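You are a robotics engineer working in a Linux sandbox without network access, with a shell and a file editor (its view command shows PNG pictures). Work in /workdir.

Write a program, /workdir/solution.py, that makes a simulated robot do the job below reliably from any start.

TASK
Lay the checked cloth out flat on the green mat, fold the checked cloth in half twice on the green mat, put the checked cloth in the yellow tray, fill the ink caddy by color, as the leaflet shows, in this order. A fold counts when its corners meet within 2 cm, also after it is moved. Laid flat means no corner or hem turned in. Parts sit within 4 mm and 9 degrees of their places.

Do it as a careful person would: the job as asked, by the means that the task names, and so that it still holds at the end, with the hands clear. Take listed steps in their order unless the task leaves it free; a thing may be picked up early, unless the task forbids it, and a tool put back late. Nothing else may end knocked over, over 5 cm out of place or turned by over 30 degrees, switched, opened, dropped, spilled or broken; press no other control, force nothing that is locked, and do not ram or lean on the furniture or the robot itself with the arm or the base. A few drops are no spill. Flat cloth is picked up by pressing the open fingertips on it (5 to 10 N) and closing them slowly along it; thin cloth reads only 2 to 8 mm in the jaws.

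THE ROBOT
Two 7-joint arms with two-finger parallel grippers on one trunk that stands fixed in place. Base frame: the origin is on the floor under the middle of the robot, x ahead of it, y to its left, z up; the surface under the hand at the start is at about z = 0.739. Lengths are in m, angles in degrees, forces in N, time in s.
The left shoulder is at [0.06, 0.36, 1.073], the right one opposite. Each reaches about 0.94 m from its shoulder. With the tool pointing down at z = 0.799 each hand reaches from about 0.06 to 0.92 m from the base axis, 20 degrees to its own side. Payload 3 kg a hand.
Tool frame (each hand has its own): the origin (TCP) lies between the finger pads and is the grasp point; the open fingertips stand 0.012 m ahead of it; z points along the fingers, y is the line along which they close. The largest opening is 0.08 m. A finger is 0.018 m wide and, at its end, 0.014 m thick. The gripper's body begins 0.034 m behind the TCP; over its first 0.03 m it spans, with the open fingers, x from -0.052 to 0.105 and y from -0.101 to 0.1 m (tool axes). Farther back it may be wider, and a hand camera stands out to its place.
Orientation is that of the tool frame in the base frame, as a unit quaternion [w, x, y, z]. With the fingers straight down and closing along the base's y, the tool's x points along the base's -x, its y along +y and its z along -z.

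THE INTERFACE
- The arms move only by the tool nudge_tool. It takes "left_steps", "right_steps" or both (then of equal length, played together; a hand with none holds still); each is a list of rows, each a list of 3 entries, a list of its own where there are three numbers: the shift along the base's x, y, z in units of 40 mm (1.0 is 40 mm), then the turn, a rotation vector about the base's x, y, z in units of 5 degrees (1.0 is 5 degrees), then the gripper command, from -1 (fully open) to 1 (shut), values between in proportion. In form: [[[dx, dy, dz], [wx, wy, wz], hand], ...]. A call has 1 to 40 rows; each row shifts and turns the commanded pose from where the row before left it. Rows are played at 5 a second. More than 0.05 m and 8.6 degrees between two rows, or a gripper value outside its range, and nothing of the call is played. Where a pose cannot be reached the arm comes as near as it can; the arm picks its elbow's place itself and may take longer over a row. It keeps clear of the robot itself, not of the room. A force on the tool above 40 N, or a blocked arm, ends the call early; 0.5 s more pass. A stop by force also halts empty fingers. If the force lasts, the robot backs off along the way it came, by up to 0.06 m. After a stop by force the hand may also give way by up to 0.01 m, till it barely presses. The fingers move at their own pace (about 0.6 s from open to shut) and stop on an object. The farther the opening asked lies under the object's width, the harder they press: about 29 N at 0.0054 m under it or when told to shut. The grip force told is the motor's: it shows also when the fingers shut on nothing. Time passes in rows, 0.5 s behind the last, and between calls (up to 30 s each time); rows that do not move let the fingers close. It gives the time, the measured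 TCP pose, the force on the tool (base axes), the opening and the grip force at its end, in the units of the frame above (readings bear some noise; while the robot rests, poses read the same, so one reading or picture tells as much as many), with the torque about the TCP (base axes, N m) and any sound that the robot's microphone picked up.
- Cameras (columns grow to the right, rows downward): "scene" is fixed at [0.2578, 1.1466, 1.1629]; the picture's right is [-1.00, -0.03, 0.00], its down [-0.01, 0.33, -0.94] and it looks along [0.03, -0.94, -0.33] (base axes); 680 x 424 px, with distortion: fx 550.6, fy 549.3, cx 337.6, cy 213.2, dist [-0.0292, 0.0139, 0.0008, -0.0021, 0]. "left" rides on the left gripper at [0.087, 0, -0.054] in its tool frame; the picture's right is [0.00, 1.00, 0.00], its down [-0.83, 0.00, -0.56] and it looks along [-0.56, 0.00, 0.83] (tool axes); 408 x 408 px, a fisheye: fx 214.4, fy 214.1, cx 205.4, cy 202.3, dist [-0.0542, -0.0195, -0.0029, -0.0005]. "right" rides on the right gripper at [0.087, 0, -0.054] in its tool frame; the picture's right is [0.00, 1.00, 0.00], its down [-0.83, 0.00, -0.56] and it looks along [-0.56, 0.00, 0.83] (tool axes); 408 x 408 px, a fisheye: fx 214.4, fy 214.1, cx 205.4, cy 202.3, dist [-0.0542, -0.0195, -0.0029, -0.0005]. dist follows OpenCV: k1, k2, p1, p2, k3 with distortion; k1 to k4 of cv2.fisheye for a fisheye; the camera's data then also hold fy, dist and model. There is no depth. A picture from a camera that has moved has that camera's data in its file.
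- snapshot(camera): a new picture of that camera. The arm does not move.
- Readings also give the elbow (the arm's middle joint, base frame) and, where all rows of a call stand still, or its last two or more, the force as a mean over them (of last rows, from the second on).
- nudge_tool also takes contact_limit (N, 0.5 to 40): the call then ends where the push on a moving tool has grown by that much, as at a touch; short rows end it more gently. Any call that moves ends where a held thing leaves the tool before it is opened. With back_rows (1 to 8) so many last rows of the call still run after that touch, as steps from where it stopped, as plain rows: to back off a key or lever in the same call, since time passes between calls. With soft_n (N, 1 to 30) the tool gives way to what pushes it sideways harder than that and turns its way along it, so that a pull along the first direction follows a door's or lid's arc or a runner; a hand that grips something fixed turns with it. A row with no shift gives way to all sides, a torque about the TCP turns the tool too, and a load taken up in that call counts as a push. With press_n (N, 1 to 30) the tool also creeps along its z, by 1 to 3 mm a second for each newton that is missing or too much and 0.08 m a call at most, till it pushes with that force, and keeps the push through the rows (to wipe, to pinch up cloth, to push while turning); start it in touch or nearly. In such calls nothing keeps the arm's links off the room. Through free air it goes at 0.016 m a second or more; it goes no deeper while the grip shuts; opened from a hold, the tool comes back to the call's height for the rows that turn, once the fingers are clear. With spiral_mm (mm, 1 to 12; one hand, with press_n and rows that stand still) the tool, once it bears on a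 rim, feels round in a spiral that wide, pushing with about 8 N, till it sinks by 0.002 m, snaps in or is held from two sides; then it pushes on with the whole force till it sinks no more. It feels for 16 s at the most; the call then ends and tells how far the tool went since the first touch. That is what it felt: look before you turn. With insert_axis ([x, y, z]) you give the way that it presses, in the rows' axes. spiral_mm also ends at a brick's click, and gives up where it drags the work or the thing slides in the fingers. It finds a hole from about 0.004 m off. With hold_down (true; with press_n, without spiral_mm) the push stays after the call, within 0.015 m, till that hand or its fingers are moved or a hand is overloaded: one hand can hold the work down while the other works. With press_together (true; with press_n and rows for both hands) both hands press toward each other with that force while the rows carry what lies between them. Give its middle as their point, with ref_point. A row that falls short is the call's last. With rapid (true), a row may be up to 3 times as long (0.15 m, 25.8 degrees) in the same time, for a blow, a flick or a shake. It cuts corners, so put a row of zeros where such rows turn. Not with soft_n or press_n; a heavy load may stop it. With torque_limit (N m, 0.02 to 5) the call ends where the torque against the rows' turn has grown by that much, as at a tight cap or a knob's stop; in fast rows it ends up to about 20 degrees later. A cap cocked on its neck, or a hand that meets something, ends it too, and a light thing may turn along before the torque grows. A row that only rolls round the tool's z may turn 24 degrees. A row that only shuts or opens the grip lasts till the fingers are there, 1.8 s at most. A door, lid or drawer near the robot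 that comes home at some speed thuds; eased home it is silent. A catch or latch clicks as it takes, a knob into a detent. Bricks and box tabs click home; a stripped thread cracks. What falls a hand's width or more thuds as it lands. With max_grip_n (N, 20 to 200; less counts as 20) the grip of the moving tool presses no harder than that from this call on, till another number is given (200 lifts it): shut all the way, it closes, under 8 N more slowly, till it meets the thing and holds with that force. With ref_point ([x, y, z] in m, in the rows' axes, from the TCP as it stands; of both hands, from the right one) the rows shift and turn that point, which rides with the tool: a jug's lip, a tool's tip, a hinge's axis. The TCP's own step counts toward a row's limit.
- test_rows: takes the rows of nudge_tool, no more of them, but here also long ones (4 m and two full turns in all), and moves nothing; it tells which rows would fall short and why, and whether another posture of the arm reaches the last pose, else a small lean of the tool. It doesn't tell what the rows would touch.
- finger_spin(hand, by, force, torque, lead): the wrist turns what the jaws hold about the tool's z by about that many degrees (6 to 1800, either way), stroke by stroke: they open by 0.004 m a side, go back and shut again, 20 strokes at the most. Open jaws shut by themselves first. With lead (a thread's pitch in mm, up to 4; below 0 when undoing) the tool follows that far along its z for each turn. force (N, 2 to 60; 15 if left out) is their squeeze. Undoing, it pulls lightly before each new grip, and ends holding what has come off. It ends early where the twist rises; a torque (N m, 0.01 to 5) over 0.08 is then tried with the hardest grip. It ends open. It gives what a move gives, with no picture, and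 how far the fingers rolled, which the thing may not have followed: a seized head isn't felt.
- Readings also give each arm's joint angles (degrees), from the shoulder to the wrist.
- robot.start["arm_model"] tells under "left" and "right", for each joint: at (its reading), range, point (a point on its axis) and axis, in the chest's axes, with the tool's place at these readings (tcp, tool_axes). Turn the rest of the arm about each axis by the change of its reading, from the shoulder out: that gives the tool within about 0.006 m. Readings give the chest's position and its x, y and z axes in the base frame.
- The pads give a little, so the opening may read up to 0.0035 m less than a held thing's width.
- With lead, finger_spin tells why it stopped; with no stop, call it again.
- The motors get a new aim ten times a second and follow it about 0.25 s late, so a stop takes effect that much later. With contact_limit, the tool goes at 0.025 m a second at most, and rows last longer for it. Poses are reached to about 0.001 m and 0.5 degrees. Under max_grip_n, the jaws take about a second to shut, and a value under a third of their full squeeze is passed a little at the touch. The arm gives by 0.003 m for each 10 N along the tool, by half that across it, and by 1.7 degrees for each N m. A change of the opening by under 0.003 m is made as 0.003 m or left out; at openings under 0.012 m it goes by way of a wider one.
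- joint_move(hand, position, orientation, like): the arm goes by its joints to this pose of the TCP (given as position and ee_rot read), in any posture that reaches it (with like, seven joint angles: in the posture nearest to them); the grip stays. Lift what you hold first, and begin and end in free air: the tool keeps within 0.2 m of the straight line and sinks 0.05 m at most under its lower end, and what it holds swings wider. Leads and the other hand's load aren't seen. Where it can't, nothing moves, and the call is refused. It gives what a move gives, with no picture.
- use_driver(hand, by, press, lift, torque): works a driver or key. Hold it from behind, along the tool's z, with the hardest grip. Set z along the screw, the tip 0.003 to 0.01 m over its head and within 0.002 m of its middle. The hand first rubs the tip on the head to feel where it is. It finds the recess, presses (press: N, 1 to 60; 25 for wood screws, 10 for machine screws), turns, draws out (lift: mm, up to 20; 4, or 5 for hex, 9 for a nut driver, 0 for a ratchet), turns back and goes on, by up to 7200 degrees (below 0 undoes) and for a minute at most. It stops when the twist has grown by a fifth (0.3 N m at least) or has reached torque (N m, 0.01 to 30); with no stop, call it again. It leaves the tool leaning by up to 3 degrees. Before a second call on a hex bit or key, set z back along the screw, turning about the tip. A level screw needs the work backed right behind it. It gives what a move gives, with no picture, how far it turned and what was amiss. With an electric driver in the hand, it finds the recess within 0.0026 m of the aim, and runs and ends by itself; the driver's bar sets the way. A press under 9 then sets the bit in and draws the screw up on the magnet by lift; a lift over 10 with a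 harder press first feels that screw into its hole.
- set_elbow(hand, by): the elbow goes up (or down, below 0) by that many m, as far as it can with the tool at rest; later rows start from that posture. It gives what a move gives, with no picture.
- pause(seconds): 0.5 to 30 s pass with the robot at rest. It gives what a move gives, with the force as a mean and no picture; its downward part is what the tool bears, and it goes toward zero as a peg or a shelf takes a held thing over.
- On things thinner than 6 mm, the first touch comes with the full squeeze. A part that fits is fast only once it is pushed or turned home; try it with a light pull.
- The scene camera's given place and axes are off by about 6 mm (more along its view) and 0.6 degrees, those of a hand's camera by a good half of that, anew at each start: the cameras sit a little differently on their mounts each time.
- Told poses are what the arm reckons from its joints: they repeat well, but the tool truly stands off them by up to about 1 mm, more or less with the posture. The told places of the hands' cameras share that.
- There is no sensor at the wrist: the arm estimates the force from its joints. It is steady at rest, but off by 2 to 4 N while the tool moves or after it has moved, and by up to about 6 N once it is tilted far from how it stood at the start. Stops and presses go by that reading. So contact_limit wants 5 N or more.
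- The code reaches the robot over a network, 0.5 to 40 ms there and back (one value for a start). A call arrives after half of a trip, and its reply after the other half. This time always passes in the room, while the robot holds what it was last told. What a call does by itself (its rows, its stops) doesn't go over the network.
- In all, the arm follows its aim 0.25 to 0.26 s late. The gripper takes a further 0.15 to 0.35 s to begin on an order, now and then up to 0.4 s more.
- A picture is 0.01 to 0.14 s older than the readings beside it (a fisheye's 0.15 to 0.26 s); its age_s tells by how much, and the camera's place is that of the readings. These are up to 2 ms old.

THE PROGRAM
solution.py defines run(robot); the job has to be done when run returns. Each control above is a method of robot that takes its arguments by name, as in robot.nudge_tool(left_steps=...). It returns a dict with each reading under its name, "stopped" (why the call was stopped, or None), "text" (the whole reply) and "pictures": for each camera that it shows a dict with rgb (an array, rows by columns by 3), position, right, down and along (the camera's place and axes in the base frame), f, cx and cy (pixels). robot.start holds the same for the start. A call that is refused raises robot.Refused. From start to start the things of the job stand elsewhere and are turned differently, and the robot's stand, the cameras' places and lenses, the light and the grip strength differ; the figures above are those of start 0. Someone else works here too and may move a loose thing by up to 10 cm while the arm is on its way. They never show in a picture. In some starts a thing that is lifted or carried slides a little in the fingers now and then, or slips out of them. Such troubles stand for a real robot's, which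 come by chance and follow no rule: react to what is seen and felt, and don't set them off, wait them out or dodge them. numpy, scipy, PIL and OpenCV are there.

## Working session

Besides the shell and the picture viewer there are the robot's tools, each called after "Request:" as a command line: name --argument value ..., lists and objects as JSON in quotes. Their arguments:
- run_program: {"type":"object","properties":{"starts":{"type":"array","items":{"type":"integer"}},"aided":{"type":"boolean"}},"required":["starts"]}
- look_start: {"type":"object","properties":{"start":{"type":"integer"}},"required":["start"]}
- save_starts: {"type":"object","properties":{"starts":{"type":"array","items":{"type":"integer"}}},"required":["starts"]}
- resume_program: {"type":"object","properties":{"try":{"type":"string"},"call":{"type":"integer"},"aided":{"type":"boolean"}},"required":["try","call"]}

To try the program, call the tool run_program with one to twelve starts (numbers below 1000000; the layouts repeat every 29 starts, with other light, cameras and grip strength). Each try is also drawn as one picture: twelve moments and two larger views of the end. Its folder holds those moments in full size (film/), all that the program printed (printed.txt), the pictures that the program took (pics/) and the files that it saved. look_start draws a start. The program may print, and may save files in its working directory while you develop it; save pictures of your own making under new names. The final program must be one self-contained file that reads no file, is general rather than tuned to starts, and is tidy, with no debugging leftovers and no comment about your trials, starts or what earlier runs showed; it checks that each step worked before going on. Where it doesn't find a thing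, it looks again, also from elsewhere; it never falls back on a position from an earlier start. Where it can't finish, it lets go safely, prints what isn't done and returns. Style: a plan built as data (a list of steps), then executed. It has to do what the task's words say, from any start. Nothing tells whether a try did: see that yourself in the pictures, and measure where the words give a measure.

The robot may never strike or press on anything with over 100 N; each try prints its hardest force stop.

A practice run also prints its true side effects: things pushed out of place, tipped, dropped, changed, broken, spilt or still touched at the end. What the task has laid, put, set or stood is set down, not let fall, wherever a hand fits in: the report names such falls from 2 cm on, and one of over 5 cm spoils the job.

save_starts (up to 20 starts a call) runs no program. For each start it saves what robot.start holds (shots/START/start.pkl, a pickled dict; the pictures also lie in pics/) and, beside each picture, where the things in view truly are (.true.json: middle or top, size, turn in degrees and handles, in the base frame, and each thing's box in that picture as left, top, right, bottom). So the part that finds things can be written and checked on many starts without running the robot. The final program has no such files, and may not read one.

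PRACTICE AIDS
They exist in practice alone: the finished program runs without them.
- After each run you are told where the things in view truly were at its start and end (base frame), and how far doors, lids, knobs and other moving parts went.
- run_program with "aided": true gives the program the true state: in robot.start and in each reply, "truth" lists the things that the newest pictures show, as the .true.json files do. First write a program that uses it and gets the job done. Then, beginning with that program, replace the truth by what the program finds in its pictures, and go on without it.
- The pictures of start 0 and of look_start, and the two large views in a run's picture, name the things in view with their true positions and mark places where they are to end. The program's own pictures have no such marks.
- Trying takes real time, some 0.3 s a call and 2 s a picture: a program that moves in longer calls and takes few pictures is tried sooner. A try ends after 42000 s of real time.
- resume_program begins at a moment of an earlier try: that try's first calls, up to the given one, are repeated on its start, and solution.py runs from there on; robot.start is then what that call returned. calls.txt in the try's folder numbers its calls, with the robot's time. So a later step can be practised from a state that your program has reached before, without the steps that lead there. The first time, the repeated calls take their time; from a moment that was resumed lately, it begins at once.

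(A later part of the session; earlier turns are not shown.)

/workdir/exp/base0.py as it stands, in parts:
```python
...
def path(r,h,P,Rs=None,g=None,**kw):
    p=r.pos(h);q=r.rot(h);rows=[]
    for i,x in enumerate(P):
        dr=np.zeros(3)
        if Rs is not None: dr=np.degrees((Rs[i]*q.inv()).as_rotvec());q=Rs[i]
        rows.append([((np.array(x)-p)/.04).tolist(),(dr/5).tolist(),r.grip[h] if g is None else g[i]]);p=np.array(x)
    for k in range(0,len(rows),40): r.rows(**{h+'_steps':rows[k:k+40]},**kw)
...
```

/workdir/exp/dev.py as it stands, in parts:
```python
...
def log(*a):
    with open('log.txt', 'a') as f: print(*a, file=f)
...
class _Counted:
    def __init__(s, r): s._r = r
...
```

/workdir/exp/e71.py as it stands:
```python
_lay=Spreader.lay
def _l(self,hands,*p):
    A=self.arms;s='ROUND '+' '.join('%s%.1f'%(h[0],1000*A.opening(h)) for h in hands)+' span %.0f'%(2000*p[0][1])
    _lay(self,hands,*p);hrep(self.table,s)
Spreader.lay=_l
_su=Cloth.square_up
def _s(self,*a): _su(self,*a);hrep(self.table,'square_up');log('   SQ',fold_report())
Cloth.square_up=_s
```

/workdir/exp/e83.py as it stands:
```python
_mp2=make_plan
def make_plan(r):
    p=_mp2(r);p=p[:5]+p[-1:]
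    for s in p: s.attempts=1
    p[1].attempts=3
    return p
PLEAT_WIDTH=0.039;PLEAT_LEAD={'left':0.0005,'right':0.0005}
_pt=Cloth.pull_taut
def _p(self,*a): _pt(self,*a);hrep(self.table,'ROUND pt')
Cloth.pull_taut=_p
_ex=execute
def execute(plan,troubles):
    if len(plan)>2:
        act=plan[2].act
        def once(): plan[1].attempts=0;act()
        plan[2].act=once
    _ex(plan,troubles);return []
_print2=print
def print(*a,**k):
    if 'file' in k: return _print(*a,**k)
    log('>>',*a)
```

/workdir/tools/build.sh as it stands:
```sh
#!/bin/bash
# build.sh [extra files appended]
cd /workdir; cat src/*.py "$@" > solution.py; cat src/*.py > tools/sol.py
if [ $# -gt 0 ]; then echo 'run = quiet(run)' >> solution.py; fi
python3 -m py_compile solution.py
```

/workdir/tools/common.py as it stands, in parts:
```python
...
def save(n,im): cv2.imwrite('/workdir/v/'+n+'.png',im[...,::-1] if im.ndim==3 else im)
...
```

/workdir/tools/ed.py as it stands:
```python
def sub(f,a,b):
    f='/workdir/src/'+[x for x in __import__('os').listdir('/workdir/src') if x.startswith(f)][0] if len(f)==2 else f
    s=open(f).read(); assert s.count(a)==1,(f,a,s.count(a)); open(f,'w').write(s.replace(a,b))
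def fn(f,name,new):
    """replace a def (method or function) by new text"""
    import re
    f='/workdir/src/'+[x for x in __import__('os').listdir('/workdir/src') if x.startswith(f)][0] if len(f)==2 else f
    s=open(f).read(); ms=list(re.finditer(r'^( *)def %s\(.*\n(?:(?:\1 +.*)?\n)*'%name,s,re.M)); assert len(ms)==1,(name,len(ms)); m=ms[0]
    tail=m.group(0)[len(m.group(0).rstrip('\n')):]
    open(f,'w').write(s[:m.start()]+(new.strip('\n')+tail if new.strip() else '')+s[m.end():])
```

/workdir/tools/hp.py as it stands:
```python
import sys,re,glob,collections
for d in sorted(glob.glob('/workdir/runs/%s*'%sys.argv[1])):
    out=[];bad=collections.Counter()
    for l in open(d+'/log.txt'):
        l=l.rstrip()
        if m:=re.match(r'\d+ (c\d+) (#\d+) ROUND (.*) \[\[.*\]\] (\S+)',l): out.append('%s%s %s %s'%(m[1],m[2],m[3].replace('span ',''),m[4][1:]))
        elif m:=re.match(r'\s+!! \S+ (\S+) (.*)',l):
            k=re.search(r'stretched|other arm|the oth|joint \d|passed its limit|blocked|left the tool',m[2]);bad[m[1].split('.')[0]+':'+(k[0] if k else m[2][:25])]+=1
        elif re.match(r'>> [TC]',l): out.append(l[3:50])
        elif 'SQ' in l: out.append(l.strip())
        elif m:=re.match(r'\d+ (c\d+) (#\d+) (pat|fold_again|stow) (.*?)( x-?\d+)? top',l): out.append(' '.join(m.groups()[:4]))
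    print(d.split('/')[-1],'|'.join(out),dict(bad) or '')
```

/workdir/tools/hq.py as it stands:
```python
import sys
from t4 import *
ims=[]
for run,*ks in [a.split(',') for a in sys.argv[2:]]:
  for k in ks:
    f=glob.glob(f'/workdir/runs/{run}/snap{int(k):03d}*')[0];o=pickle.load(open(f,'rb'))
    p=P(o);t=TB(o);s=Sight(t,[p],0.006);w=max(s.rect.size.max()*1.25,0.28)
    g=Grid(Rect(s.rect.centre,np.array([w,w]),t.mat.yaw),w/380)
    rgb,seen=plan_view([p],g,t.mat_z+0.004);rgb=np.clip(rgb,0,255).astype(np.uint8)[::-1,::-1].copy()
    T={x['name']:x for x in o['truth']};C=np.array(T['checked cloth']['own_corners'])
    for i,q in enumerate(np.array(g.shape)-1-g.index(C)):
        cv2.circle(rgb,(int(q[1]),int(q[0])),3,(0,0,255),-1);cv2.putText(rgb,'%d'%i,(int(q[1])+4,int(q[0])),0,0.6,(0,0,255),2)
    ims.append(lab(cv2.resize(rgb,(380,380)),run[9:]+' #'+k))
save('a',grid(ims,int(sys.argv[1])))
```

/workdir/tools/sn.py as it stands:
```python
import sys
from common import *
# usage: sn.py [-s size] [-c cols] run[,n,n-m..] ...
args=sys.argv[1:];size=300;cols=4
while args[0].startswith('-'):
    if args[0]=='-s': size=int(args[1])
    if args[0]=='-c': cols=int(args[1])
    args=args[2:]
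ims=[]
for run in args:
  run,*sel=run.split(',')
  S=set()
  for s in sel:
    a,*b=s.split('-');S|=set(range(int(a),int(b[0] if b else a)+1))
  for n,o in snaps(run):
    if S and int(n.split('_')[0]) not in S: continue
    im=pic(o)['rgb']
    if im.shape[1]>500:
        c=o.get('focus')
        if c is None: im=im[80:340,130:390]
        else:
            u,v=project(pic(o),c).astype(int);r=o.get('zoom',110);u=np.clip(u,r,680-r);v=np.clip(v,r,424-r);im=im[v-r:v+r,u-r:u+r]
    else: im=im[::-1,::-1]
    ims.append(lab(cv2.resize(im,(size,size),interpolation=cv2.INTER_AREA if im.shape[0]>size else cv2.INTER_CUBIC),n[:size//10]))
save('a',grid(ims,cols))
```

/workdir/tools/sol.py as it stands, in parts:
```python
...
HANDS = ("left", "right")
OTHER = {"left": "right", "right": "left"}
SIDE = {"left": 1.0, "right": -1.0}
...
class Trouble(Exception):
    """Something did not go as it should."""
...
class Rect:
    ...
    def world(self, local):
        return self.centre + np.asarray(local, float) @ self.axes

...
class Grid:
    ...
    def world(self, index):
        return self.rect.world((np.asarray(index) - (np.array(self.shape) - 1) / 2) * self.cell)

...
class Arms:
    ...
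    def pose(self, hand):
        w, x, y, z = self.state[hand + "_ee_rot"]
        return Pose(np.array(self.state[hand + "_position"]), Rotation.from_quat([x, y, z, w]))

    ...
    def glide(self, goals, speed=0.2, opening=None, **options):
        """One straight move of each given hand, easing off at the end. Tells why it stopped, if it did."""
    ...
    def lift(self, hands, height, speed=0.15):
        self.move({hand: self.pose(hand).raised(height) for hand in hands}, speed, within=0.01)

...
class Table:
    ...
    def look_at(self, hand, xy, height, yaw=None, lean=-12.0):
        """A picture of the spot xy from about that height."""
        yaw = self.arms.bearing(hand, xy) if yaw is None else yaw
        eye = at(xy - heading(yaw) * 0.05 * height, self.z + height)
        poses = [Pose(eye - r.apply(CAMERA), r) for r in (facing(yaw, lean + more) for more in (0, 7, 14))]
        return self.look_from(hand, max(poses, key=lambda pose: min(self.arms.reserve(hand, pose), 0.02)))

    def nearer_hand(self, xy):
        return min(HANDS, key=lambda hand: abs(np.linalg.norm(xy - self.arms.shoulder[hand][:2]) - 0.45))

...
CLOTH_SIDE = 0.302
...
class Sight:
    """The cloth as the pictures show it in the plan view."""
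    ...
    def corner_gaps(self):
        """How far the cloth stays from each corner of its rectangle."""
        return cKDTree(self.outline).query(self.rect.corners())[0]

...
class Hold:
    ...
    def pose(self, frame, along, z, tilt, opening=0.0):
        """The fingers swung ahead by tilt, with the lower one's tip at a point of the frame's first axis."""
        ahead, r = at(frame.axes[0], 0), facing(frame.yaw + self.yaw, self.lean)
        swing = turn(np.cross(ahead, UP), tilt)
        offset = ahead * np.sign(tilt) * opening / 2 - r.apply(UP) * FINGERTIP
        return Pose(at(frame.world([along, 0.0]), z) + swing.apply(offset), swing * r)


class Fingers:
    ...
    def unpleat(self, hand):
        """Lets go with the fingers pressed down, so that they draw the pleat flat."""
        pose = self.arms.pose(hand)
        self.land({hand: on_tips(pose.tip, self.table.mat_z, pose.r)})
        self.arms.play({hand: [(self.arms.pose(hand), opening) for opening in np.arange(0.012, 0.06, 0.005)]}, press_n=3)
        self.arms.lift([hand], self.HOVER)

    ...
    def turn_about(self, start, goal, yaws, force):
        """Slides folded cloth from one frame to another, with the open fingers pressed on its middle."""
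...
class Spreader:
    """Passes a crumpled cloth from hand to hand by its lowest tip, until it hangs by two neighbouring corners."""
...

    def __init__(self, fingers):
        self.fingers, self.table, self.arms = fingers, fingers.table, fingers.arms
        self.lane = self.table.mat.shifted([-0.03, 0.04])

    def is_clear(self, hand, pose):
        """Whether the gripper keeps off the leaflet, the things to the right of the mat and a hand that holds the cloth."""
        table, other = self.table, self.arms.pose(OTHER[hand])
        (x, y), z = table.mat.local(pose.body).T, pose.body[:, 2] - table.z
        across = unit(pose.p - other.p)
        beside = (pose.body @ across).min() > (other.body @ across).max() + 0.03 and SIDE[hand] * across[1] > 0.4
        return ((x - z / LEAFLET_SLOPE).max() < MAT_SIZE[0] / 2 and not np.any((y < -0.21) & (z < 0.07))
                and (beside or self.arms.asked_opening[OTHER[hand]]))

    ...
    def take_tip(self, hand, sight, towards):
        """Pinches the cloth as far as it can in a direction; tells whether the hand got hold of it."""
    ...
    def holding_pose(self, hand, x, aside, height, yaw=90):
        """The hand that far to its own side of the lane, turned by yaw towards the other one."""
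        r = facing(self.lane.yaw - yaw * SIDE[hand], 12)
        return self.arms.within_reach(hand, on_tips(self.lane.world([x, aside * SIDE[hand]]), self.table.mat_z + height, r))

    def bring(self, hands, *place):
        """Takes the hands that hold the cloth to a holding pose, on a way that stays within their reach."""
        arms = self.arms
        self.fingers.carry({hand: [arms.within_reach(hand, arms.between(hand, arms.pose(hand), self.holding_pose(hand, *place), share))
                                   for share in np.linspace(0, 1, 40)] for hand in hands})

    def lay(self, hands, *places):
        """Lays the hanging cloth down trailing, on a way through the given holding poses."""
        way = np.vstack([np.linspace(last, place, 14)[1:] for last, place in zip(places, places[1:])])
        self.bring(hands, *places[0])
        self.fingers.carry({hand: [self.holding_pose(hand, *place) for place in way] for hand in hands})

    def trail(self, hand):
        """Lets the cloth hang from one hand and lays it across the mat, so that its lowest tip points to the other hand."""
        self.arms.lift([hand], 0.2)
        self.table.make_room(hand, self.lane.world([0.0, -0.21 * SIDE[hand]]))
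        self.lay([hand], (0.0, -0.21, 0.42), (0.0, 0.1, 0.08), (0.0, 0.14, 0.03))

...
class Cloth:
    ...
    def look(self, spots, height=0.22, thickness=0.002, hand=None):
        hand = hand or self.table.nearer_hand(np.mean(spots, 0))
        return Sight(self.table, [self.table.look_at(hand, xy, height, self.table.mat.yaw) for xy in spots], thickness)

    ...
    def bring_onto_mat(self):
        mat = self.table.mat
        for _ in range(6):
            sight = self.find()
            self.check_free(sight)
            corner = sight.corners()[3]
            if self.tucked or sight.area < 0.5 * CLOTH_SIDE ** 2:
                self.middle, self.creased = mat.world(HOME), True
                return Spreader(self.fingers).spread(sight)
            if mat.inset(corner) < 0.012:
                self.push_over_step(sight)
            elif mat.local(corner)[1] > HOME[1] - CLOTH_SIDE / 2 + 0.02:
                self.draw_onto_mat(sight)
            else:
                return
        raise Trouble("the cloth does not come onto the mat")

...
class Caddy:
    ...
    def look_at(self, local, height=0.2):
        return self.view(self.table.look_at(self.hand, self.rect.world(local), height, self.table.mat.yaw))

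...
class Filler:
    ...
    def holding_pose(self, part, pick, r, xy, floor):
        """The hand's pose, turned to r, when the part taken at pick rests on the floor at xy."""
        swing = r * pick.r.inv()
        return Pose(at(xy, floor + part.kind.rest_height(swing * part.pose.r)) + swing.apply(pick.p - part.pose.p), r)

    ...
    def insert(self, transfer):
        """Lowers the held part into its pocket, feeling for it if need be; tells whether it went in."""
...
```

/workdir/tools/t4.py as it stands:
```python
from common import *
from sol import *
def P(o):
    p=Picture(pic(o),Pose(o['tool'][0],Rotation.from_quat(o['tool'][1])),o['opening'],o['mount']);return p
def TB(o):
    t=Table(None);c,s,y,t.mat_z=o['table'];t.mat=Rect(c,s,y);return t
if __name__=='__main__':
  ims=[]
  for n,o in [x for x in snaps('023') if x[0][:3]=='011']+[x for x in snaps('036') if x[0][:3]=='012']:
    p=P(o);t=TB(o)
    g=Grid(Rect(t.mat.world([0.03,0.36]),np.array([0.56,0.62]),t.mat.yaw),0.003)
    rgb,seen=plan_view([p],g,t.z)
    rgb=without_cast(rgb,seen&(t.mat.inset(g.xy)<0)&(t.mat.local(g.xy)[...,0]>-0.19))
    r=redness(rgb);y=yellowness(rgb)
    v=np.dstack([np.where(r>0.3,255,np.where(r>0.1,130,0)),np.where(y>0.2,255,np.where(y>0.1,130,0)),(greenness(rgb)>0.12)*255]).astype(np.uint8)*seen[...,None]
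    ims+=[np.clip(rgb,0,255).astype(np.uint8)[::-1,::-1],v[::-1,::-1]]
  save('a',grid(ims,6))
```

View /workdir/v/a.png

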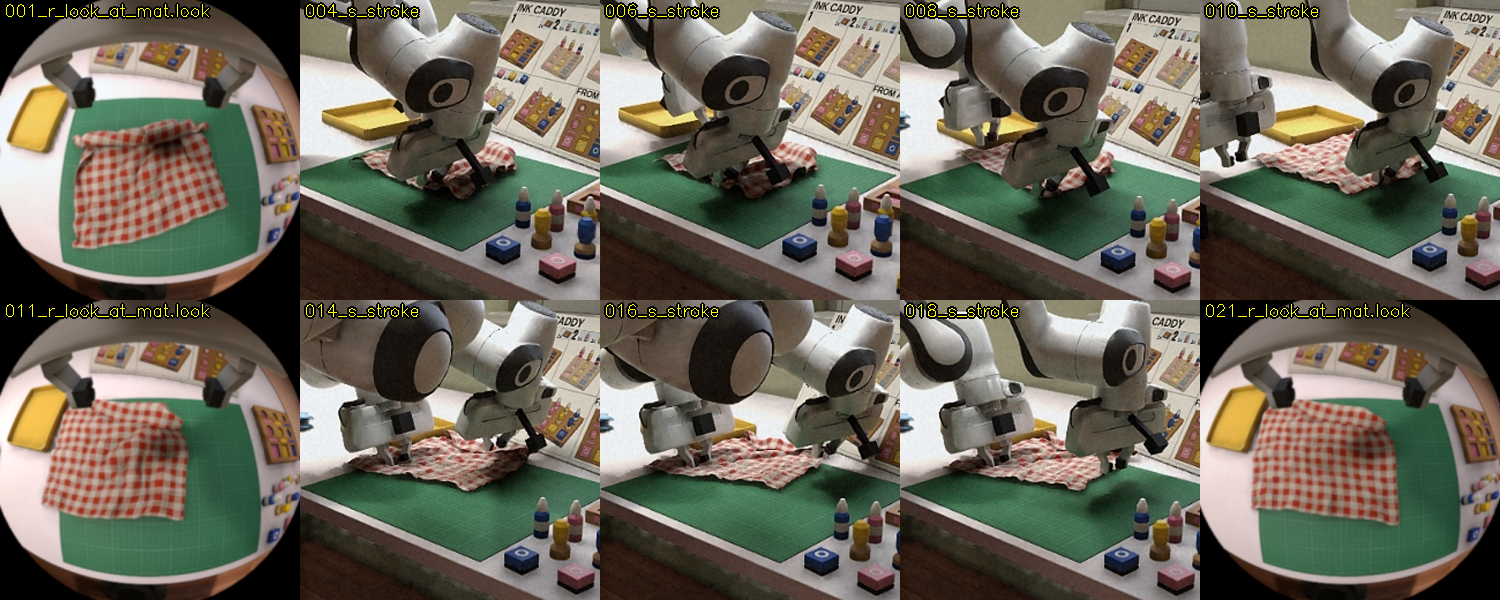

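```bash
cd /workdir && sed -n '/def holding_pose/,$p' src_bak_0400/63_heap.py; sed -n '/def pull_taut/,/def check_free/p;/def lay_flat/,/def fold_once/p' src_bak_0400/66_steps.py; ls runs | sed 's/_start/ /' | awk '{a[$1]=a[$1]" "$2} END{for(k in a) if(k+0>=137) print k, a[k]}' | sort
```

```text
    def holding_pose(self, hand, x, aside, height, yaw=90):
        """The hand that far to its own side of the lane, turned by yaw towards the other one."""
        r = facing(self.lane.yaw - yaw * SIDE[hand], 12)
        return self.arms.within_reach(hand, on_tips(self.lane.world([x, aside * SIDE[hand]]), self.table.mat_z + height, r), 0.005)

    def lay(self, hands, *places):
        """Lays the hanging cloth down trailing, on a way through the given holding poses."""
        way = np.vstack([np.linspace(last, place, 14)[1:] for last, place in zip(places, places[1:])])
        self.fingers.draw({hand: self.holding_pose(hand, *places[0]) for hand in hands}, 0.15)
        self.fingers.carry({hand: [self.holding_pose(hand, *place) for place in way] for hand in hands})

    def trail(self, hand):
        """Lets the cloth hang from one hand and lays it across the mat, so that its lowest tip points to the other hand."""
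        self.arms.lift([hand], 0.2)
        self.table.make_room(hand, self.lane.world([0.0, -0.21 * SIDE[hand]]))
        self.lay([hand], (0.0, -0.21, 0.42), (0.0, 0.1, 0.08), (0.0, 0.14, 0.03))

    def shake_out(self, sense):
        """Draws the cloth taut between the hands, shakes it and lays it down, going away (sense 1) or coming near (-1)."""
        def half_span():
            return np.linalg.norm(arms.pose("left").tip - arms.pose("right").tip) / 2

        arms = self.arms
        arms.lift(HANDS, 0.1)
        self.fingers.draw({hand: self.holding_pose(hand, 0.0, max(half_span() - 0.02, 0.07), 0.32) for hand in HANDS}, 0.15)
        arms.glide({hand: self.holding_pose(hand, 0.0, 0.7 * CLOTH_SIDE, 0.32) for hand in HANDS}, 0.025, contact_limit=6)
        aside = half_span() - 0.004
        arms.play({hand: [(self.holding_pose(hand, x, aside - 0.008, 0.32), 0.0) for x in (0.0, *(0.07, 0.07, -0.07, -0.07) * 3, 0.0)]
                   for hand in HANDS}, rapid=True)
        near = max(0.31 - self.lane.centre[0], -0.21)
        way = {1: ((near, 0.3), (near, 0.17), (0.0, 0.05), (0.11, 0.015)), -1: ((0.14, 0.27), (-0.07, 0.05), (-0.11, 0.015))}
        yaw = 90 + sense * (45 if aside > 0.098 else 0)
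        self.lay(HANDS, *[(x, min(aside, 0.14 + height), height, yaw) for x, height in way[sense]])

    def spread(self, sight, look_at_mat):
        table, fingers, lane = self.table, self.fingers, self.lane
        hand, sense = table.nearer_hand(sight.middle), -1
        self.take_tip(hand, sight, [0, SIDE[hand]])
        for _ in range(10):
            free = OTHER[hand]
            if self.arms.asked_opening[free]:
                self.trail(hand)
                towards = [0, SIDE[free]]
            else:
                self.shake_out(sense)
                fingers.unpleat(free)
                sense = -sense
                towards = [sense, 0]
            picture = table.look_at(free, lane.world([0.0, 0.17 * SIDE[free]]), 0.27, lane.yaw - 90 * SIDE[free])
            sight = Sight(table, [picture], 0.008)
            if sight.area > 0.56 * CLOTH_SIDE ** 2:
                fingers.unpleat(hand)
                sight = look_at_mat()
                if sight.area > 0.78 * CLOTH_SIDE ** 2 and sight.corner_gaps().max() < 0.03:
                    return
                self.take_tip(hand, sight, [sense, SIDE[hand]])
                towards = [sense, SIDE[free]]
            elif not any(self.grips(free, sight, towards, self.BITES[0][0])):
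                fingers.unpleat(hand)
            if self.take_tip(free, sight, towards):
                hand = free
        raise Trouble("the cloth does not open out")
    def pull_taut(self, diagonal):
        """Slides two opposite corners of the spread cloth apart."""
        table, sight, ways = self.table, self.look_at_mat(), {}
        corners = sight.corners()[diagonal]
        for hand, corner in zip(HANDS, corners):
            outward = unit(corner - corners.mean(0))
            spots = [corner + 0.018 * sight.inward(corner), corners.mean(0) + outward * (CLOTH_SIDE / np.sqrt(2) - 0.014)]
            _, (r, _) = table.stance(spots, [angle_of(outward) + swing for swing in (0, 40, -40)], [hand])
            ways[hand] = [on_tips(xy, table.mat_z, r) for xy in spots]
        table.travel({hand: way[0].shifted([0, 0.02 * SIDE[hand], 0.12]) for hand, way in ways.items()})
        self.fingers.slide(ways, 0.004)

    def check_free(self, sight):
    def lay_flat(self):
        self.bring_onto_mat()
        if self.creased:
            for diagonal in ([0, 2], [1, 3]) * 2:
                self.pull_taut(diagonal)
        self.square_up(self.look_at_mat())

    def fold_once(self):
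137  254
138  254
139  254
140  254
141  15 20 4
142  15
143  20
144  15
145  20
146  15 20 33 4
147  15
148  15 20 4 49
149  15 20 4 44
150  15 20 33 4
151  301 302 303 304
152  306 307 308 309 311 312 313 315 316 318
153  27 6
154  6
155  6
156  6
157  6
158  15 20 33 4
159  102 107 15 20 33 4 44 49 62 73 78 91
160  102
161  102
```

```bash
cd /workdir && for r in 146 148 149 150; do python3 tools/hp.py $r | sed -E 's/c[0-9]+ ?#[0-9]+ //g; s/[lr][0-9]+\.[0-9] //g' | cut -c1-620; done
```

```text
146_start15 Trouble: the cloth does not open out 
146_start20 Trouble: a hand cannot reach its goal|Trouble: the cloth is not to be seen {'draw:the oth': 3, 'stretch:the oth': 1, 'land:the oth': 3}
146_start33 Trouble: a hand cannot reach its goal {'travel:the oth': 3}
146_start4 Trouble: the cloth does not open out 
148_start15 Trouble: the cloth does not open out|stow sides [245, 228, 183, 252]|CRASH AttributeError("'NoneType' object has no  
148_start20 Trouble: the cloth does not open out|Trouble: a hand cannot reach its goal|stow 3.0 sides [183, 205, 91, 231]|Trouble: a hand cannot reach its goal|Trouble: a hand cannot reach its goal|Trouble: a hand cannot reach its goal|Trouble: a hand cannot reach its goal|CRASH IndexError('list index out of range') [(' {'put_down:stretched': 4, 'travel:the oth': 9, 'put_down:joint 3': 2}
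148_start4 Trouble: the cloth does not open out|stow sides [221, 244, 217, 207]|CRASH AttributeError("'NoneType' object has no  
148_start49 Trouble: a hand cannot reach its goal|stow 4.2 sides [208, 264, 274, 250]|CRASH AttributeError("'NoneType' object has no  {'travel:stretched': 3}
149_start15 -420 .3|192 .29|-420 .22|-420 .27|-420 .27|-420 .38|244 .37|235 .81|SQ sides [289, 288, 298, 291] 
149_start20 -420 .25|-420 .27|-420 .32|-420 .3|-420 .33|-420 .32|-420 .31|-420 .32|Trouble: the cloth does not open out 
149_start4 -420 .39|229 .4|-420 .43|312 .54|-420 .41|259 .65|241 .59|234 .66|Trouble: the cloth does not open out 
149_start44 -420 .27|305 .33|-420 .41|248 .61|-420 .38|316 .55|209 .41|Trouble: a hand cannot reach its goal {'travel:the oth': 3}
150_start15 -420 .32|301 .35|151 .4|165 .34|337 .22|208 .21|209 .24|235 .23|216 .25|194 .57|Trouble: the cloth does not open out {'spread:passed its limit': 1}
150_start20 -420 .21|Trouble: a hand cannot reach its goal {'draw:stretched': 3}
150_start33 -420 .29|249 .27|248 .5|213 .82|SQ sides [296, 297, 301, 297]|pat HALF [[-7,-13,-5],[18,-18,1]]|fold_again ALL4 79 [[59,-46,-2],[42,-66,-1],[62,-49,3]]|stow ALL4 79 [[-48,-44,-6],[-65,-16,-18],[-61,-48,-12]] 
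150_start4 -420 .34|256 .41|202 .71|237 .7|231 .71|243 .71|243 .71|224 .72|256 .75|231 .73|Trouble: the cloth does not open out {'spread:passed its limit': 1}
```

```bash
cd /workdir && nproc && python3 - <<'E'
import sys
sys.path.insert(0,'tools')
from ed import *
fn('63','shake_out','''    def comb_out(self, sense):
        """Draws the cloth taut between the hands, drags it over the table's edge and lays it down, going away or coming near."""
        def half_span():
            return np.linalg.norm(arms.pose("left").tip - arms.pose("right").tip) / 2

        arms = self.arms
        arms.lift(HANDS, 0.1)
        self.bring(HANDS, 0.0, max(half_span() - 0.02, 0.07), 0.32)
        arms.glide({hand: self.holding_pose(hand, 0.0, 0.7 * CLOTH_SIDE, 0.32) for hand in HANDS}, 0.025, contact_limit=6)
        aside, near = half_span() - 0.004, max(0.31 - self.lane.centre[0], -0.21)
        way = [(near, 0.3), (near, 0.07), (-0.05, 0.04), (0.11, 0.025)]
        if sense < 0:
            way += [(0.0, 0.28), (0.14, 0.27), (-0.07, 0.05), (-0.11, 0.015)]
        yaw = 90 + sense * (45 if aside > 0.098 else 0)
        self.lay(HANDS, *[(x, min(aside, 0.14 + height), height, yaw) for x, height in way])
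''')
fn('63','spread','''    def take_two(self, sight, sense):
        """Turns the cloth a quarter round and takes it by the two corners on its far side or its near side."""
        self.fingers.turn_about(sight.rect, replace(self.lane, yaw=self.lane.yaw + 90), (0, 90, 180, -90), 8)
        sight = self.look()
        return [hand for hand in HANDS if self.take_tip(hand, sight, [sense, SIDE[hand]])]

    def spread(self, sight):
        """Ends with the cloth lying mostly open on the mat."""
        table, fingers, lane = self.table, self.fingers, self.lane
        hand, sense = table.nearer_hand(sight.middle), 1
        self.take_tip(hand, sight, [0, SIDE[hand]])
        for _ in range(8):
            free = OTHER[hand]
            if self.arms.asked_opening[free]:
                self.trail(hand)
                towards = [0, SIDE[free]]
            else:
                self.comb_out(sense)
                fingers.unpleat(free)
                sense = -sense
                towards = [sense, 0]
            picture = table.look_at(free, lane.world([0.0, 0.17 * SIDE[free]]), 0.27, lane.yaw - 90 * SIDE[free])
            sight = Sight(table, [picture], 0.008)
            if sight.area > 0.52 * CLOTH_SIDE ** 2:
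                fingers.unpleat(hand)
                sight = self.look()
                if sight.area > 0.78 * CLOTH_SIDE ** 2 and sight.corner_gaps().max() < 0.03:
                    return
                self.take_tip(hand, sight, [sense, SIDE[hand]])
                towards = [sense, SIDE[free]]
            if self.take_tip(free, sight, towards):
                hand = free
        raise Trouble("the cloth does not open out")
''')
sub('63','''    def __init__(self, fingers):
        self.fingers, self.table, self.arms = fingers, fingers.table, fingers.arms
''','''    def __init__(self, fingers, look):
        self.fingers, self.table, self.arms, self.look = fingers, fingers.table, fingers.arms, look
''')
sub('63','SIDE[hand] * across[1] > 0.4','SIDE[hand] * across[1] > 0.55')
sub('66','Spreader(self.fingers).spread(sight)','Spreader(self.fingers, self.look_at_mat).spread(sight)')
E
sed -i 's/p\[1\].attempts=3/p[1].attempts=1/' exp/e83.py
tools/build.sh exp/dev.py exp/devh.py exp/devc.py exp/e47.py exp/e71.py exp/e83.py
```

```text
2
```

Request:
run_program --starts '[4,15,33,44]' --aided true

```text
start 4: the program ran to its end; ended at 774 s after 377 calls; force stops 0; side effects: none; picture: runs/162_start4/film.png
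truly, at the start (base frame, m): checked cloth middle [0.459, 0.283, 0.761], its own corners [[0.43, 0.4, 0.743], [0.415, 0.201, 0.745], [0.528, 0.315, 0.743], [0.445, 0.331, 0.752]], 25% lying open; green mat top [0.61, -0.038, 0.744], turned -83.0 degrees; yellow tray top [0.729, 0.317, 0.746], turned -102.0 degrees; pink ink cube middle [0.5, -0.355, 0.753], turned -6.0 degrees; pink dauber middle [0.592, -0.385, 0.768], turned -74.0 degrees; pink ink refill middle [0.61, -0.32, 0.772], turned -174.0 degrees; yellow ink cube middle [0.474, -0.425, 0.753], turned 15.0 degrees; yellow dauber middle [0.569, -0.329, 0.768], turned -80.0 degrees; yellow ink refill middle [0.499, -0.478, 0.772], turned 162.0 degrees; blue ink cube middle [0.558, -0.269, 0.753], turned 104.0 degrees; blue dauber middle [0.641, -0.384, 0.768], turned 95.0 degrees; blue ink refill middle [0.518, -0.402, 0.772], turned 6.0 degrees; oak ink caddy middle [0.744, -0.349, 0.753], turned -83.0 degrees; yellow tray middle [0.729, 0.317, 0.756], turned -102.0 degrees; folded blue baby t-shirt middle [0.537, 0.552, 0.771]; folded blue baby t-shirt middle [0.532, 0.546, 0.752]
truly, at the end (base frame, m): checked cloth middle [0.578, 0.05, 0.753], its own corners [[0.685, -0.012, 0.745], [0.48, -0.046, 0.745], [0.677, 0.009, 0.753], [0.681, -0.007, 0.756]], 34% lying open; green mat top [0.61, -0.038, 0.744], turned -83.0 degrees; yellow tray top [0.729, 0.317, 0.746], turned -102.0 degrees; pink ink cube middle [0.5, -0.355, 0.753], turned -6.0 degrees; pink dauber middle [0.592, -0.385, 0.768], turned -74.0 degrees; pink ink refill middle [0.61, -0.32, 0.772], turned -174.0 degrees; yellow ink cube middle [0.474, -0.425, 0.753], turned 15.0 degrees; yellow dauber middle [0.569, -0.329, 0.768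], turned -80.0 degrees; yellow ink refill middle [0.499, -0.478, 0.772], turned 162.0 degrees; blue ink cube middle [0.558, -0.269, 0.753], turned 104.0 degrees; blue dauber middle [0.641, -0.384, 0.768], turned 95.0 degrees; blue ink refill middle [0.518, -0.402, 0.772], turned 6.0 degrees; folded blue baby t-shirt middle [0.537, 0.552, 0.771]; folded blue baby t-shirt middle [0.532, 0.546, 0.752]; yellow tray middle [0.729, 0.317, 0.756], turned -102.0 degrees

start 15: the program ran to its end; ended at 236 s after 91 calls; force stops 0; side effects: none; picture: runs/162_start15/film.png
truly, at the start (base frame, m): checked cloth middle [0.547, 0.201, 0.765], its own corners [[0.527, 0.331, 0.75], [0.519, 0.13, 0.749], [0.642, 0.208, 0.747], [0.578, 0.262, 0.747]], 26% lying open; green mat top [0.688, -0.1, 0.749], turned -86.0 degrees; yellow tray top [0.824, 0.239, 0.751], turned -95.0 degrees; pink ink cube middle [0.557, -0.442, 0.757], turned 174.0 degrees; pink dauber middle [0.677, -0.5, 0.773], turned -111.0 degrees; pink ink refill middle [0.663, -0.362, 0.777], turned -86.0 degrees; yellow ink cube middle [0.575, -0.513, 0.757], turned -66.0 degrees; yellow dauber middle [0.609, -0.378, 0.773], turned -64.0 degrees; yellow ink refill middle [0.675, -0.407, 0.777], turned -60.0 degrees; blue ink cube middle [0.546, -0.364, 0.757], turned -92.0 degrees; blue dauber middle [0.627, -0.434, 0.773], turned -62.0 degrees; blue ink refill middle [0.638, -0.322, 0.777], turned -125.0 degrees; yellow tray middle [0.824, 0.239, 0.761], turned -95.0 degrees
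truly, at the end (base frame, m): checked cloth middle [0.732, -0.134, 0.77], its own corners [[0.683, -0.066, 0.765], [0.643, -0.119, 0.749], [0.694, -0.214, 0.784], [0.704, -0.184, 0.749]], 19% lying open; green mat top [0.688, -0.1, 0.749], turned -86.0 degrees; yellow tray top [0.822, 0.242, 0.751], turned -96.0 degrees; pink ink cube middle [0.557, -0.442, 0.757], turned 174.0 degrees; pink dauber middle [0.677, -0.5, 0.773], turned -111.0 degrees; pink ink refill middle [0.663, -0.362, 0.777], turned -86.0 degrees; yellow ink cube middle [0.575, -0.513, 0.757], turned -66.0 degrees; yellow dauber middle [0.609, -0.378, 0.773], turned -64.0 degrees; yellow ink refill middle [0.675, -0.407, 0.777], turned -60.0 degrees; blue ink cube middle [0.546, -0.364, 0.757], turned -92.0 degrees; blue dauber middle [0.627, -0.434, 0.773], turned -62.0 degrees; blue ink refill middle [0.638, -0.322, 0.777], turned -125.0 degrees; folded blue baby t-shirt middle [0.645, 0.493, 0.775]; folded blue baby t-shirt middle [0.64, 0.486, 0.756]

start 33: the program ran to its end; ended at 466 s after 235 calls; force stops 0; side effects: none; picture: runs/162_start33/film.png
truly, at the start (base frame, m): checked cloth middle [0.459, 0.283, 0.761], its own corners [[0.43, 0.4, 0.743], [0.415, 0.201, 0.745], [0.528, 0.315, 0.743], [0.445, 0.331, 0.752]], 25% lying open; green mat top [0.61, -0.038, 0.744], turned -83.0 degrees; yellow tray top [0.729, 0.317, 0.746], turned -102.0 degrees; pink ink cube middle [0.5, -0.355, 0.753], turned -6.0 degrees; pink dauber middle [0.592, -0.385, 0.768], turned -74.0 degrees; pink ink refill middle [0.61, -0.32, 0.772], turned -174.0 degrees; yellow ink cube middle [0.474, -0.425, 0.753], turned 15.0 degrees; yellow dauber middle [0.569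, -0.329, 0.768], turned -80.0 degrees; yellow ink refill middle [0.499, -0.478, 0.772], turned 162.0 degrees; blue ink cube middle [0.558, -0.269, 0.753], turned 104.0 degrees; blue dauber middle [0.641, -0.384, 0.768], turned 95.0 degrees; blue ink refill middle [0.518, -0.402, 0.772], turned 6.0 degrees; oak ink caddy middle [0.744, -0.349, 0.753], turned -83.0 degrees; yellow tray middle [0.729, 0.317, 0.756], turned -102.0 degrees; ink caddy leaflet middle [0.929, -0.032, 0.875], turned -89.0 degrees
truly, at the end (base frame, m): checked cloth middle [0.615, -0.003, 0.747], its own corners [[0.738, 0.159, 0.745], [0.465, 0.08, 0.745], [0.481, -0.141, 0.749], [0.772, -0.138, 0.745]], 83% lying open; green mat top [0.61, -0.038, 0.744], turned -83.0 degrees; yellow tray top [0.729, 0.317, 0.746], turned -102.0 degrees; pink ink cube middle [0.5, -0.355, 0.753], turned -6.0 degrees; pink dauber middle [0.592, -0.385, 0.768], turned -74.0 degrees; pink ink refill middle [0.61, -0.32, 0.772], turned -174.0 degrees; yellow ink cube middle [0.474, -0.425, 0.753], turned 15.0 degrees; yellow dauber middle [0.569, -0.329, 0.768], turned -80.0 degrees; yellow ink refill middle [0.499, -0.478, 0.772], turned 162.0 degrees; blue ink cube middle [0.558, -0.269, 0.753], turned 104.0 degrees; blue dauber middle [0.641, -0.384, 0.768], turned 95.0 degrees; blue ink refill middle [0.518, -0.402, 0.772], turned 6.0 degrees; folded blue baby t-shirt middle [0.537, 0.552, 0.771]; folded blue baby t-shirt middle [0.532, 0.546, 0.752]; yellow tray middle [0.729, 0.317, 0.756], turned -102.0 degrees

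start 44: the program ran to its end; ended at 672 s after 281 calls; force stops 0; side effects: none; picture: runs/162_start44/film.png
truly, at the start (base frame, m): checked cloth middle [0.547, 0.201, 0.765], its own corners [[0.527, 0.331, 0.75], [0.519, 0.13, 0.749], [0.642, 0.207, 0.747], [0.578, 0.262, 0.747]], 26% lying open; green mat top [0.688, -0.1, 0.749], turned -86.0 degrees; yellow tray top [0.824, 0.239, 0.751], turned -95.0 degrees; pink ink cube middle [0.557, -0.442, 0.757], turned 174.0 degrees; pink dauber middle [0.677, -0.501, 0.773], turned -111.0 degrees; pink ink refill middle [0.663, -0.362, 0.777], turned -86.0 degrees; yellow ink cube middle [0.575, -0.513, 0.757], turned -66.0 degrees; yellow dauber middle [0.609, -0.378, 0.773], turned -64.0 degrees; yellow ink refill middle [0.675, -0.407, 0.777], turned -60.0 degrees; blue ink cube middle [0.546, -0.364, 0.757], turned -92.0 degrees; blue dauber middle [0.627, -0.434, 0.773], turned -62.0 degrees; blue ink refill middle [0.638, -0.322, 0.777], turned -125.0 degrees; yellow tray middle [0.824, 0.239, 0.761], turned -95.0 degrees; folded blue baby t-shirt middle [0.645, 0.493, 0.775]; folded blue baby t-shirt middle [0.64, 0.486, 0.756]; oak ink caddy middle [0.806, -0.418, 0.758], turned -86.0 degrees
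truly, at the end (base frame, m): checked cloth middle [0.615, -0.092, 0.753], its own corners [[0.535, 0.106, 0.748], [0.596, -0.126, 0.749], [0.622, -0.248, 0.749], [0.755, -0.048, 0.758]], 57% lying open; green mat top [0.688, -0.1, 0.749], turned -86.0 degrees; yellow tray top [0.823, 0.241, 0.751], turned -96.0 degrees; pink ink cube middle [0.557, -0.442, 0.757], turned 174.0 degrees; pink dauber middle [0.677, -0.501, 0.773], turned -111.0 degrees; pink ink refill middle [0.663, -0.362, 0.777], turned -86.0 degrees; yellow ink cube middle [0.575, -0.513, 0.757], turned -66.0 degrees; yellow dauber middle [0.609, -0.378, 0.773], turned -64.0 degrees; yellow ink refill middle [0.675, -0.407, 0.777], turned -60.0 degrees; blue ink cube middle [0.546, -0.364, 0.757], turned -92.0 degrees; blue dauber middle [0.627, -0.434, 0.773], turned -62.0 degrees; blue ink refill middle [0.638, -0.322, 0.777], turned -125.0 degrees; folded blue baby t-shirt middle [0.645, 0.493, 0.775]; folded blue baby t-shirt middle [0.64, 0.486, 0.756]
```

```bash
cd /workdir && python3 tools/hp.py 162
```

```text
162_start15 c45#14 l4.1 -420 .3|c60#17 l3.6 r11.3 385 .41|Trouble: the cloth slipped from the fingers 
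162_start33 c45#14 l4.8 -420 .31|c62#17 l4.8 r3.0 289 .42|c85#21 l2.6 r3.0 190 .6|c126#29 l3.3 r2.6 237 .76|c159#38 pt .69|c176#42 pt .76|c193#46 pt .82|c210#50 pt .8|SQ sides [298, 284, 221, 291] 
162_start4 c44#14 l4.6 -420 .31|c60#17 l4.6 r2.4 250 .34|c84#21 l2.2 r2.4 194 .5|c106#25 l2.2 r2.4 220 .53|c150#33 l2.4 r2.2 241 .61|c192#41 l2.2 r2.9 246 .67|c225#50 pt .81|c242#54 pt .9|c259#58 pt .93|c276#62 pt .93|SQ sides [292, 293, 290, 297]|c330 #75 pat HALF [[5,2,-11],[10,42,-4]]|c365 #84 fold_again sides [12, 207, 204, 16] 
162_start44 c45#14 l3.2 -420 .3|c61#17 l3.2 r5.1 337 .32|c85#21 l2.6 r4.8 224 .62|c128#29 l3.1 r2.2 224 .55|c170#37 l2.6 r2.0 267 .58|c214#45 l2.4 r2.4 293 .57|c237#49 l2.6 r2.4 297 .54|Trouble: a hand cannot reach its goal {'travel:the oth': 9}
```

```bash
cd /workdir/tools && cat > hr.sh <<'E'
#!/bin/bash
# hr.sh cols run_start ... : plan views of the first picture of each look in heap runs
cd /workdir/tools; c=$1; shift; A=""
for r in "$@"; do
  A="$A $r,$(grep -o 'sight \[[0-9]*' ../runs/$r/log.txt | tr -d 'sight [' | tail -n +2 | head -${N:-16} | paste -sd,)"
done
python3 hq.py $c $A; python3 -c "
from PIL import Image
i=Image.open('/workdir/v/a.png');k=1760/i.width;i.resize((1760,int(i.height*k)),Image.LANCZOS).save('/workdir/v/a.png')"
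E
chmod +x hr.sh; ./hr.sh 8 162_start33 162_start4 162_start44
```

```text
(no output)
```

View /workdir/v/a.png

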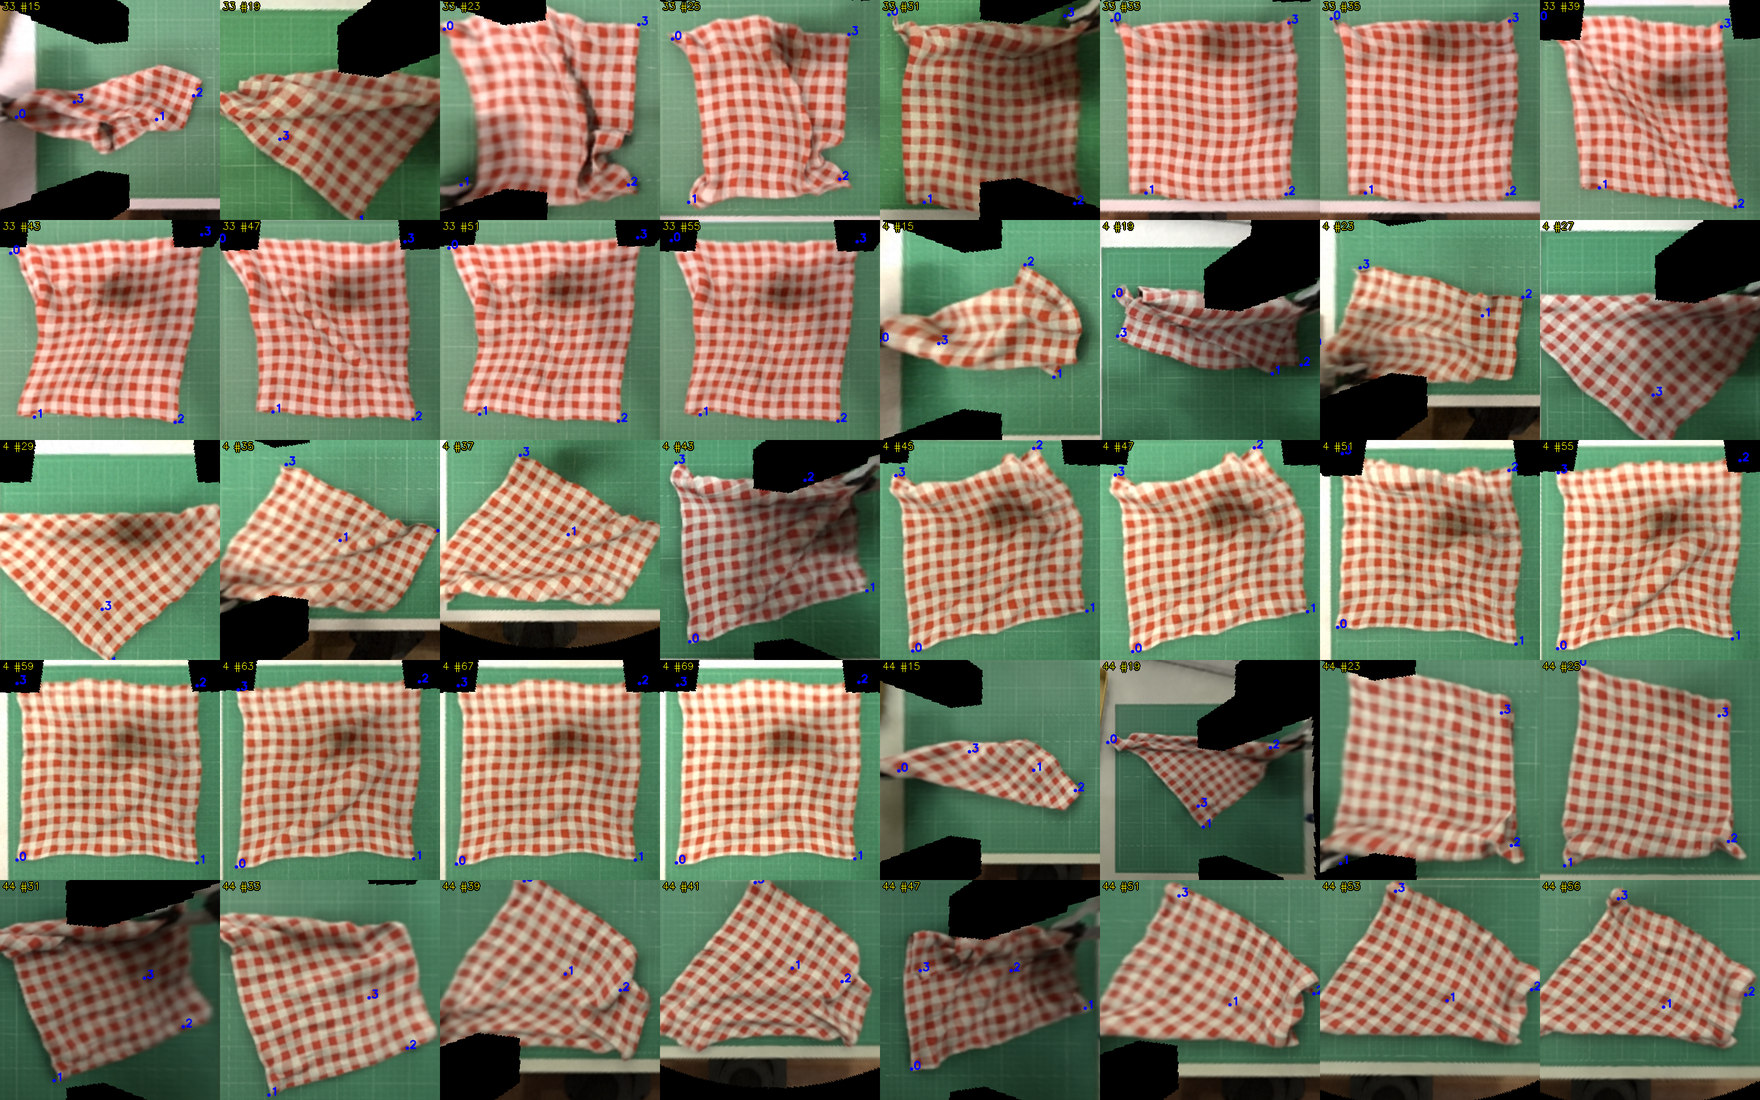

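```bash
cd /workdir && tail -22 runs/162_start4/log.txt | cut -c1-160; cd tools; ls ../runs/162_start4 | grep -E "snap0(7|8)"|tr '\n' ' '; python3 sn.py -s 350 -c 5 162_start4,71-77,79,81,82 159_start44,95-99
```

```text
   sight [67, 68] at [13,29] size [288,294] yaw -0.8 area 0.94 gaps [5,5,4,1]
>> Done: lay the cloth out flat on the mat
   sight [69, 70] at [12,29] size [290,295] yaw -0.4 area 0.95 gaps [3,5,3,1]
   sight [71] at [10,52] size [287,239] yaw 0.2 area 0.70 gaps [2,7,57,34]
   sight [72] at [14,-5] size [286,212] yaw -3.6 area 0.68 gaps [12,16,2,4]
664 c317 #73 pinch 1.9 2.2 sides [258, 291, 241, 295] top 45 0.81
676 c323 #74 let_go HALF [[5,1,-11],[7,43,-4]] top 23 0.48
695 c330 #75 pat HALF [[5,2,-11],[10,42,-4]] top 23 0.5
   sight [76, 77] at [-66,27] size [145,289] yaw -3.5 area 0.47 gaps [2,5,6,3]
>> Done: fold the cloth in half
   hold left -90 0 0.09 -26
   sight [78, 79] at [-65,26] size [146,289] yaw -3.6 area 0.47 gaps [3,5,6,3]
721 c346 #80 slide HALF [[2,-4,-11],[42,-6,1]] top 17 0.49
   sight [81] at [-61,95] size [249,146] yaw 1.1 area 0.41 gaps [2,3,4,2]
   follow [2,2] 1.3
743 c360 #82 take_overhang 1.9 HALF [[2,-4,-11],[35,-7,-21]] top 29 0.49
   tilt 30
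756 c365 #84 fold_again sides [12, 207, 204, 16] top 34 0.34
   sight [85] at [-31,94] size [213,145] yaw -1.6 area 0.33 gaps [2,42,5,1]
   sight [86, 87] at [-27,94] size [210,145] yaw -1.1 area 0.32 gaps [3,46,7,1]
   sight [88, 89] at [-30,95] size [213,149] yaw -1.6 area 0.34 gaps [4,43,4,1]
>> Done: take the hands clear
snap070_r_look_at_mat.look.pkl snap071_l_once.fold_once.pkl snap072_r_once.fold_once.pkl snap073_s_pinch.pkl snap074_s_let_go.pkl snap075_s_pat.pkl snap076_r_look_at_folded.look.pkl snap077_r_look_at_folded.look.pkl snap078_r_look_at_folded.look.pkl snap079_r_look_at_folded.look.pkl snap080_s_slide.pkl snap081_l_over_edge.look.pkl snap082_s_take_overhang.pkl snap083_l_fold_again._t.pkl snap084_s_fold_again.pkl snap085_l_look_at_folded.look.pkl snap086_l_look_at_folded.look.pkl snap087_l_look_at_folded.look.pkl snap088_r_look_at_mat.look.pkl snap089_r_look_at_mat.look.pkl 
```

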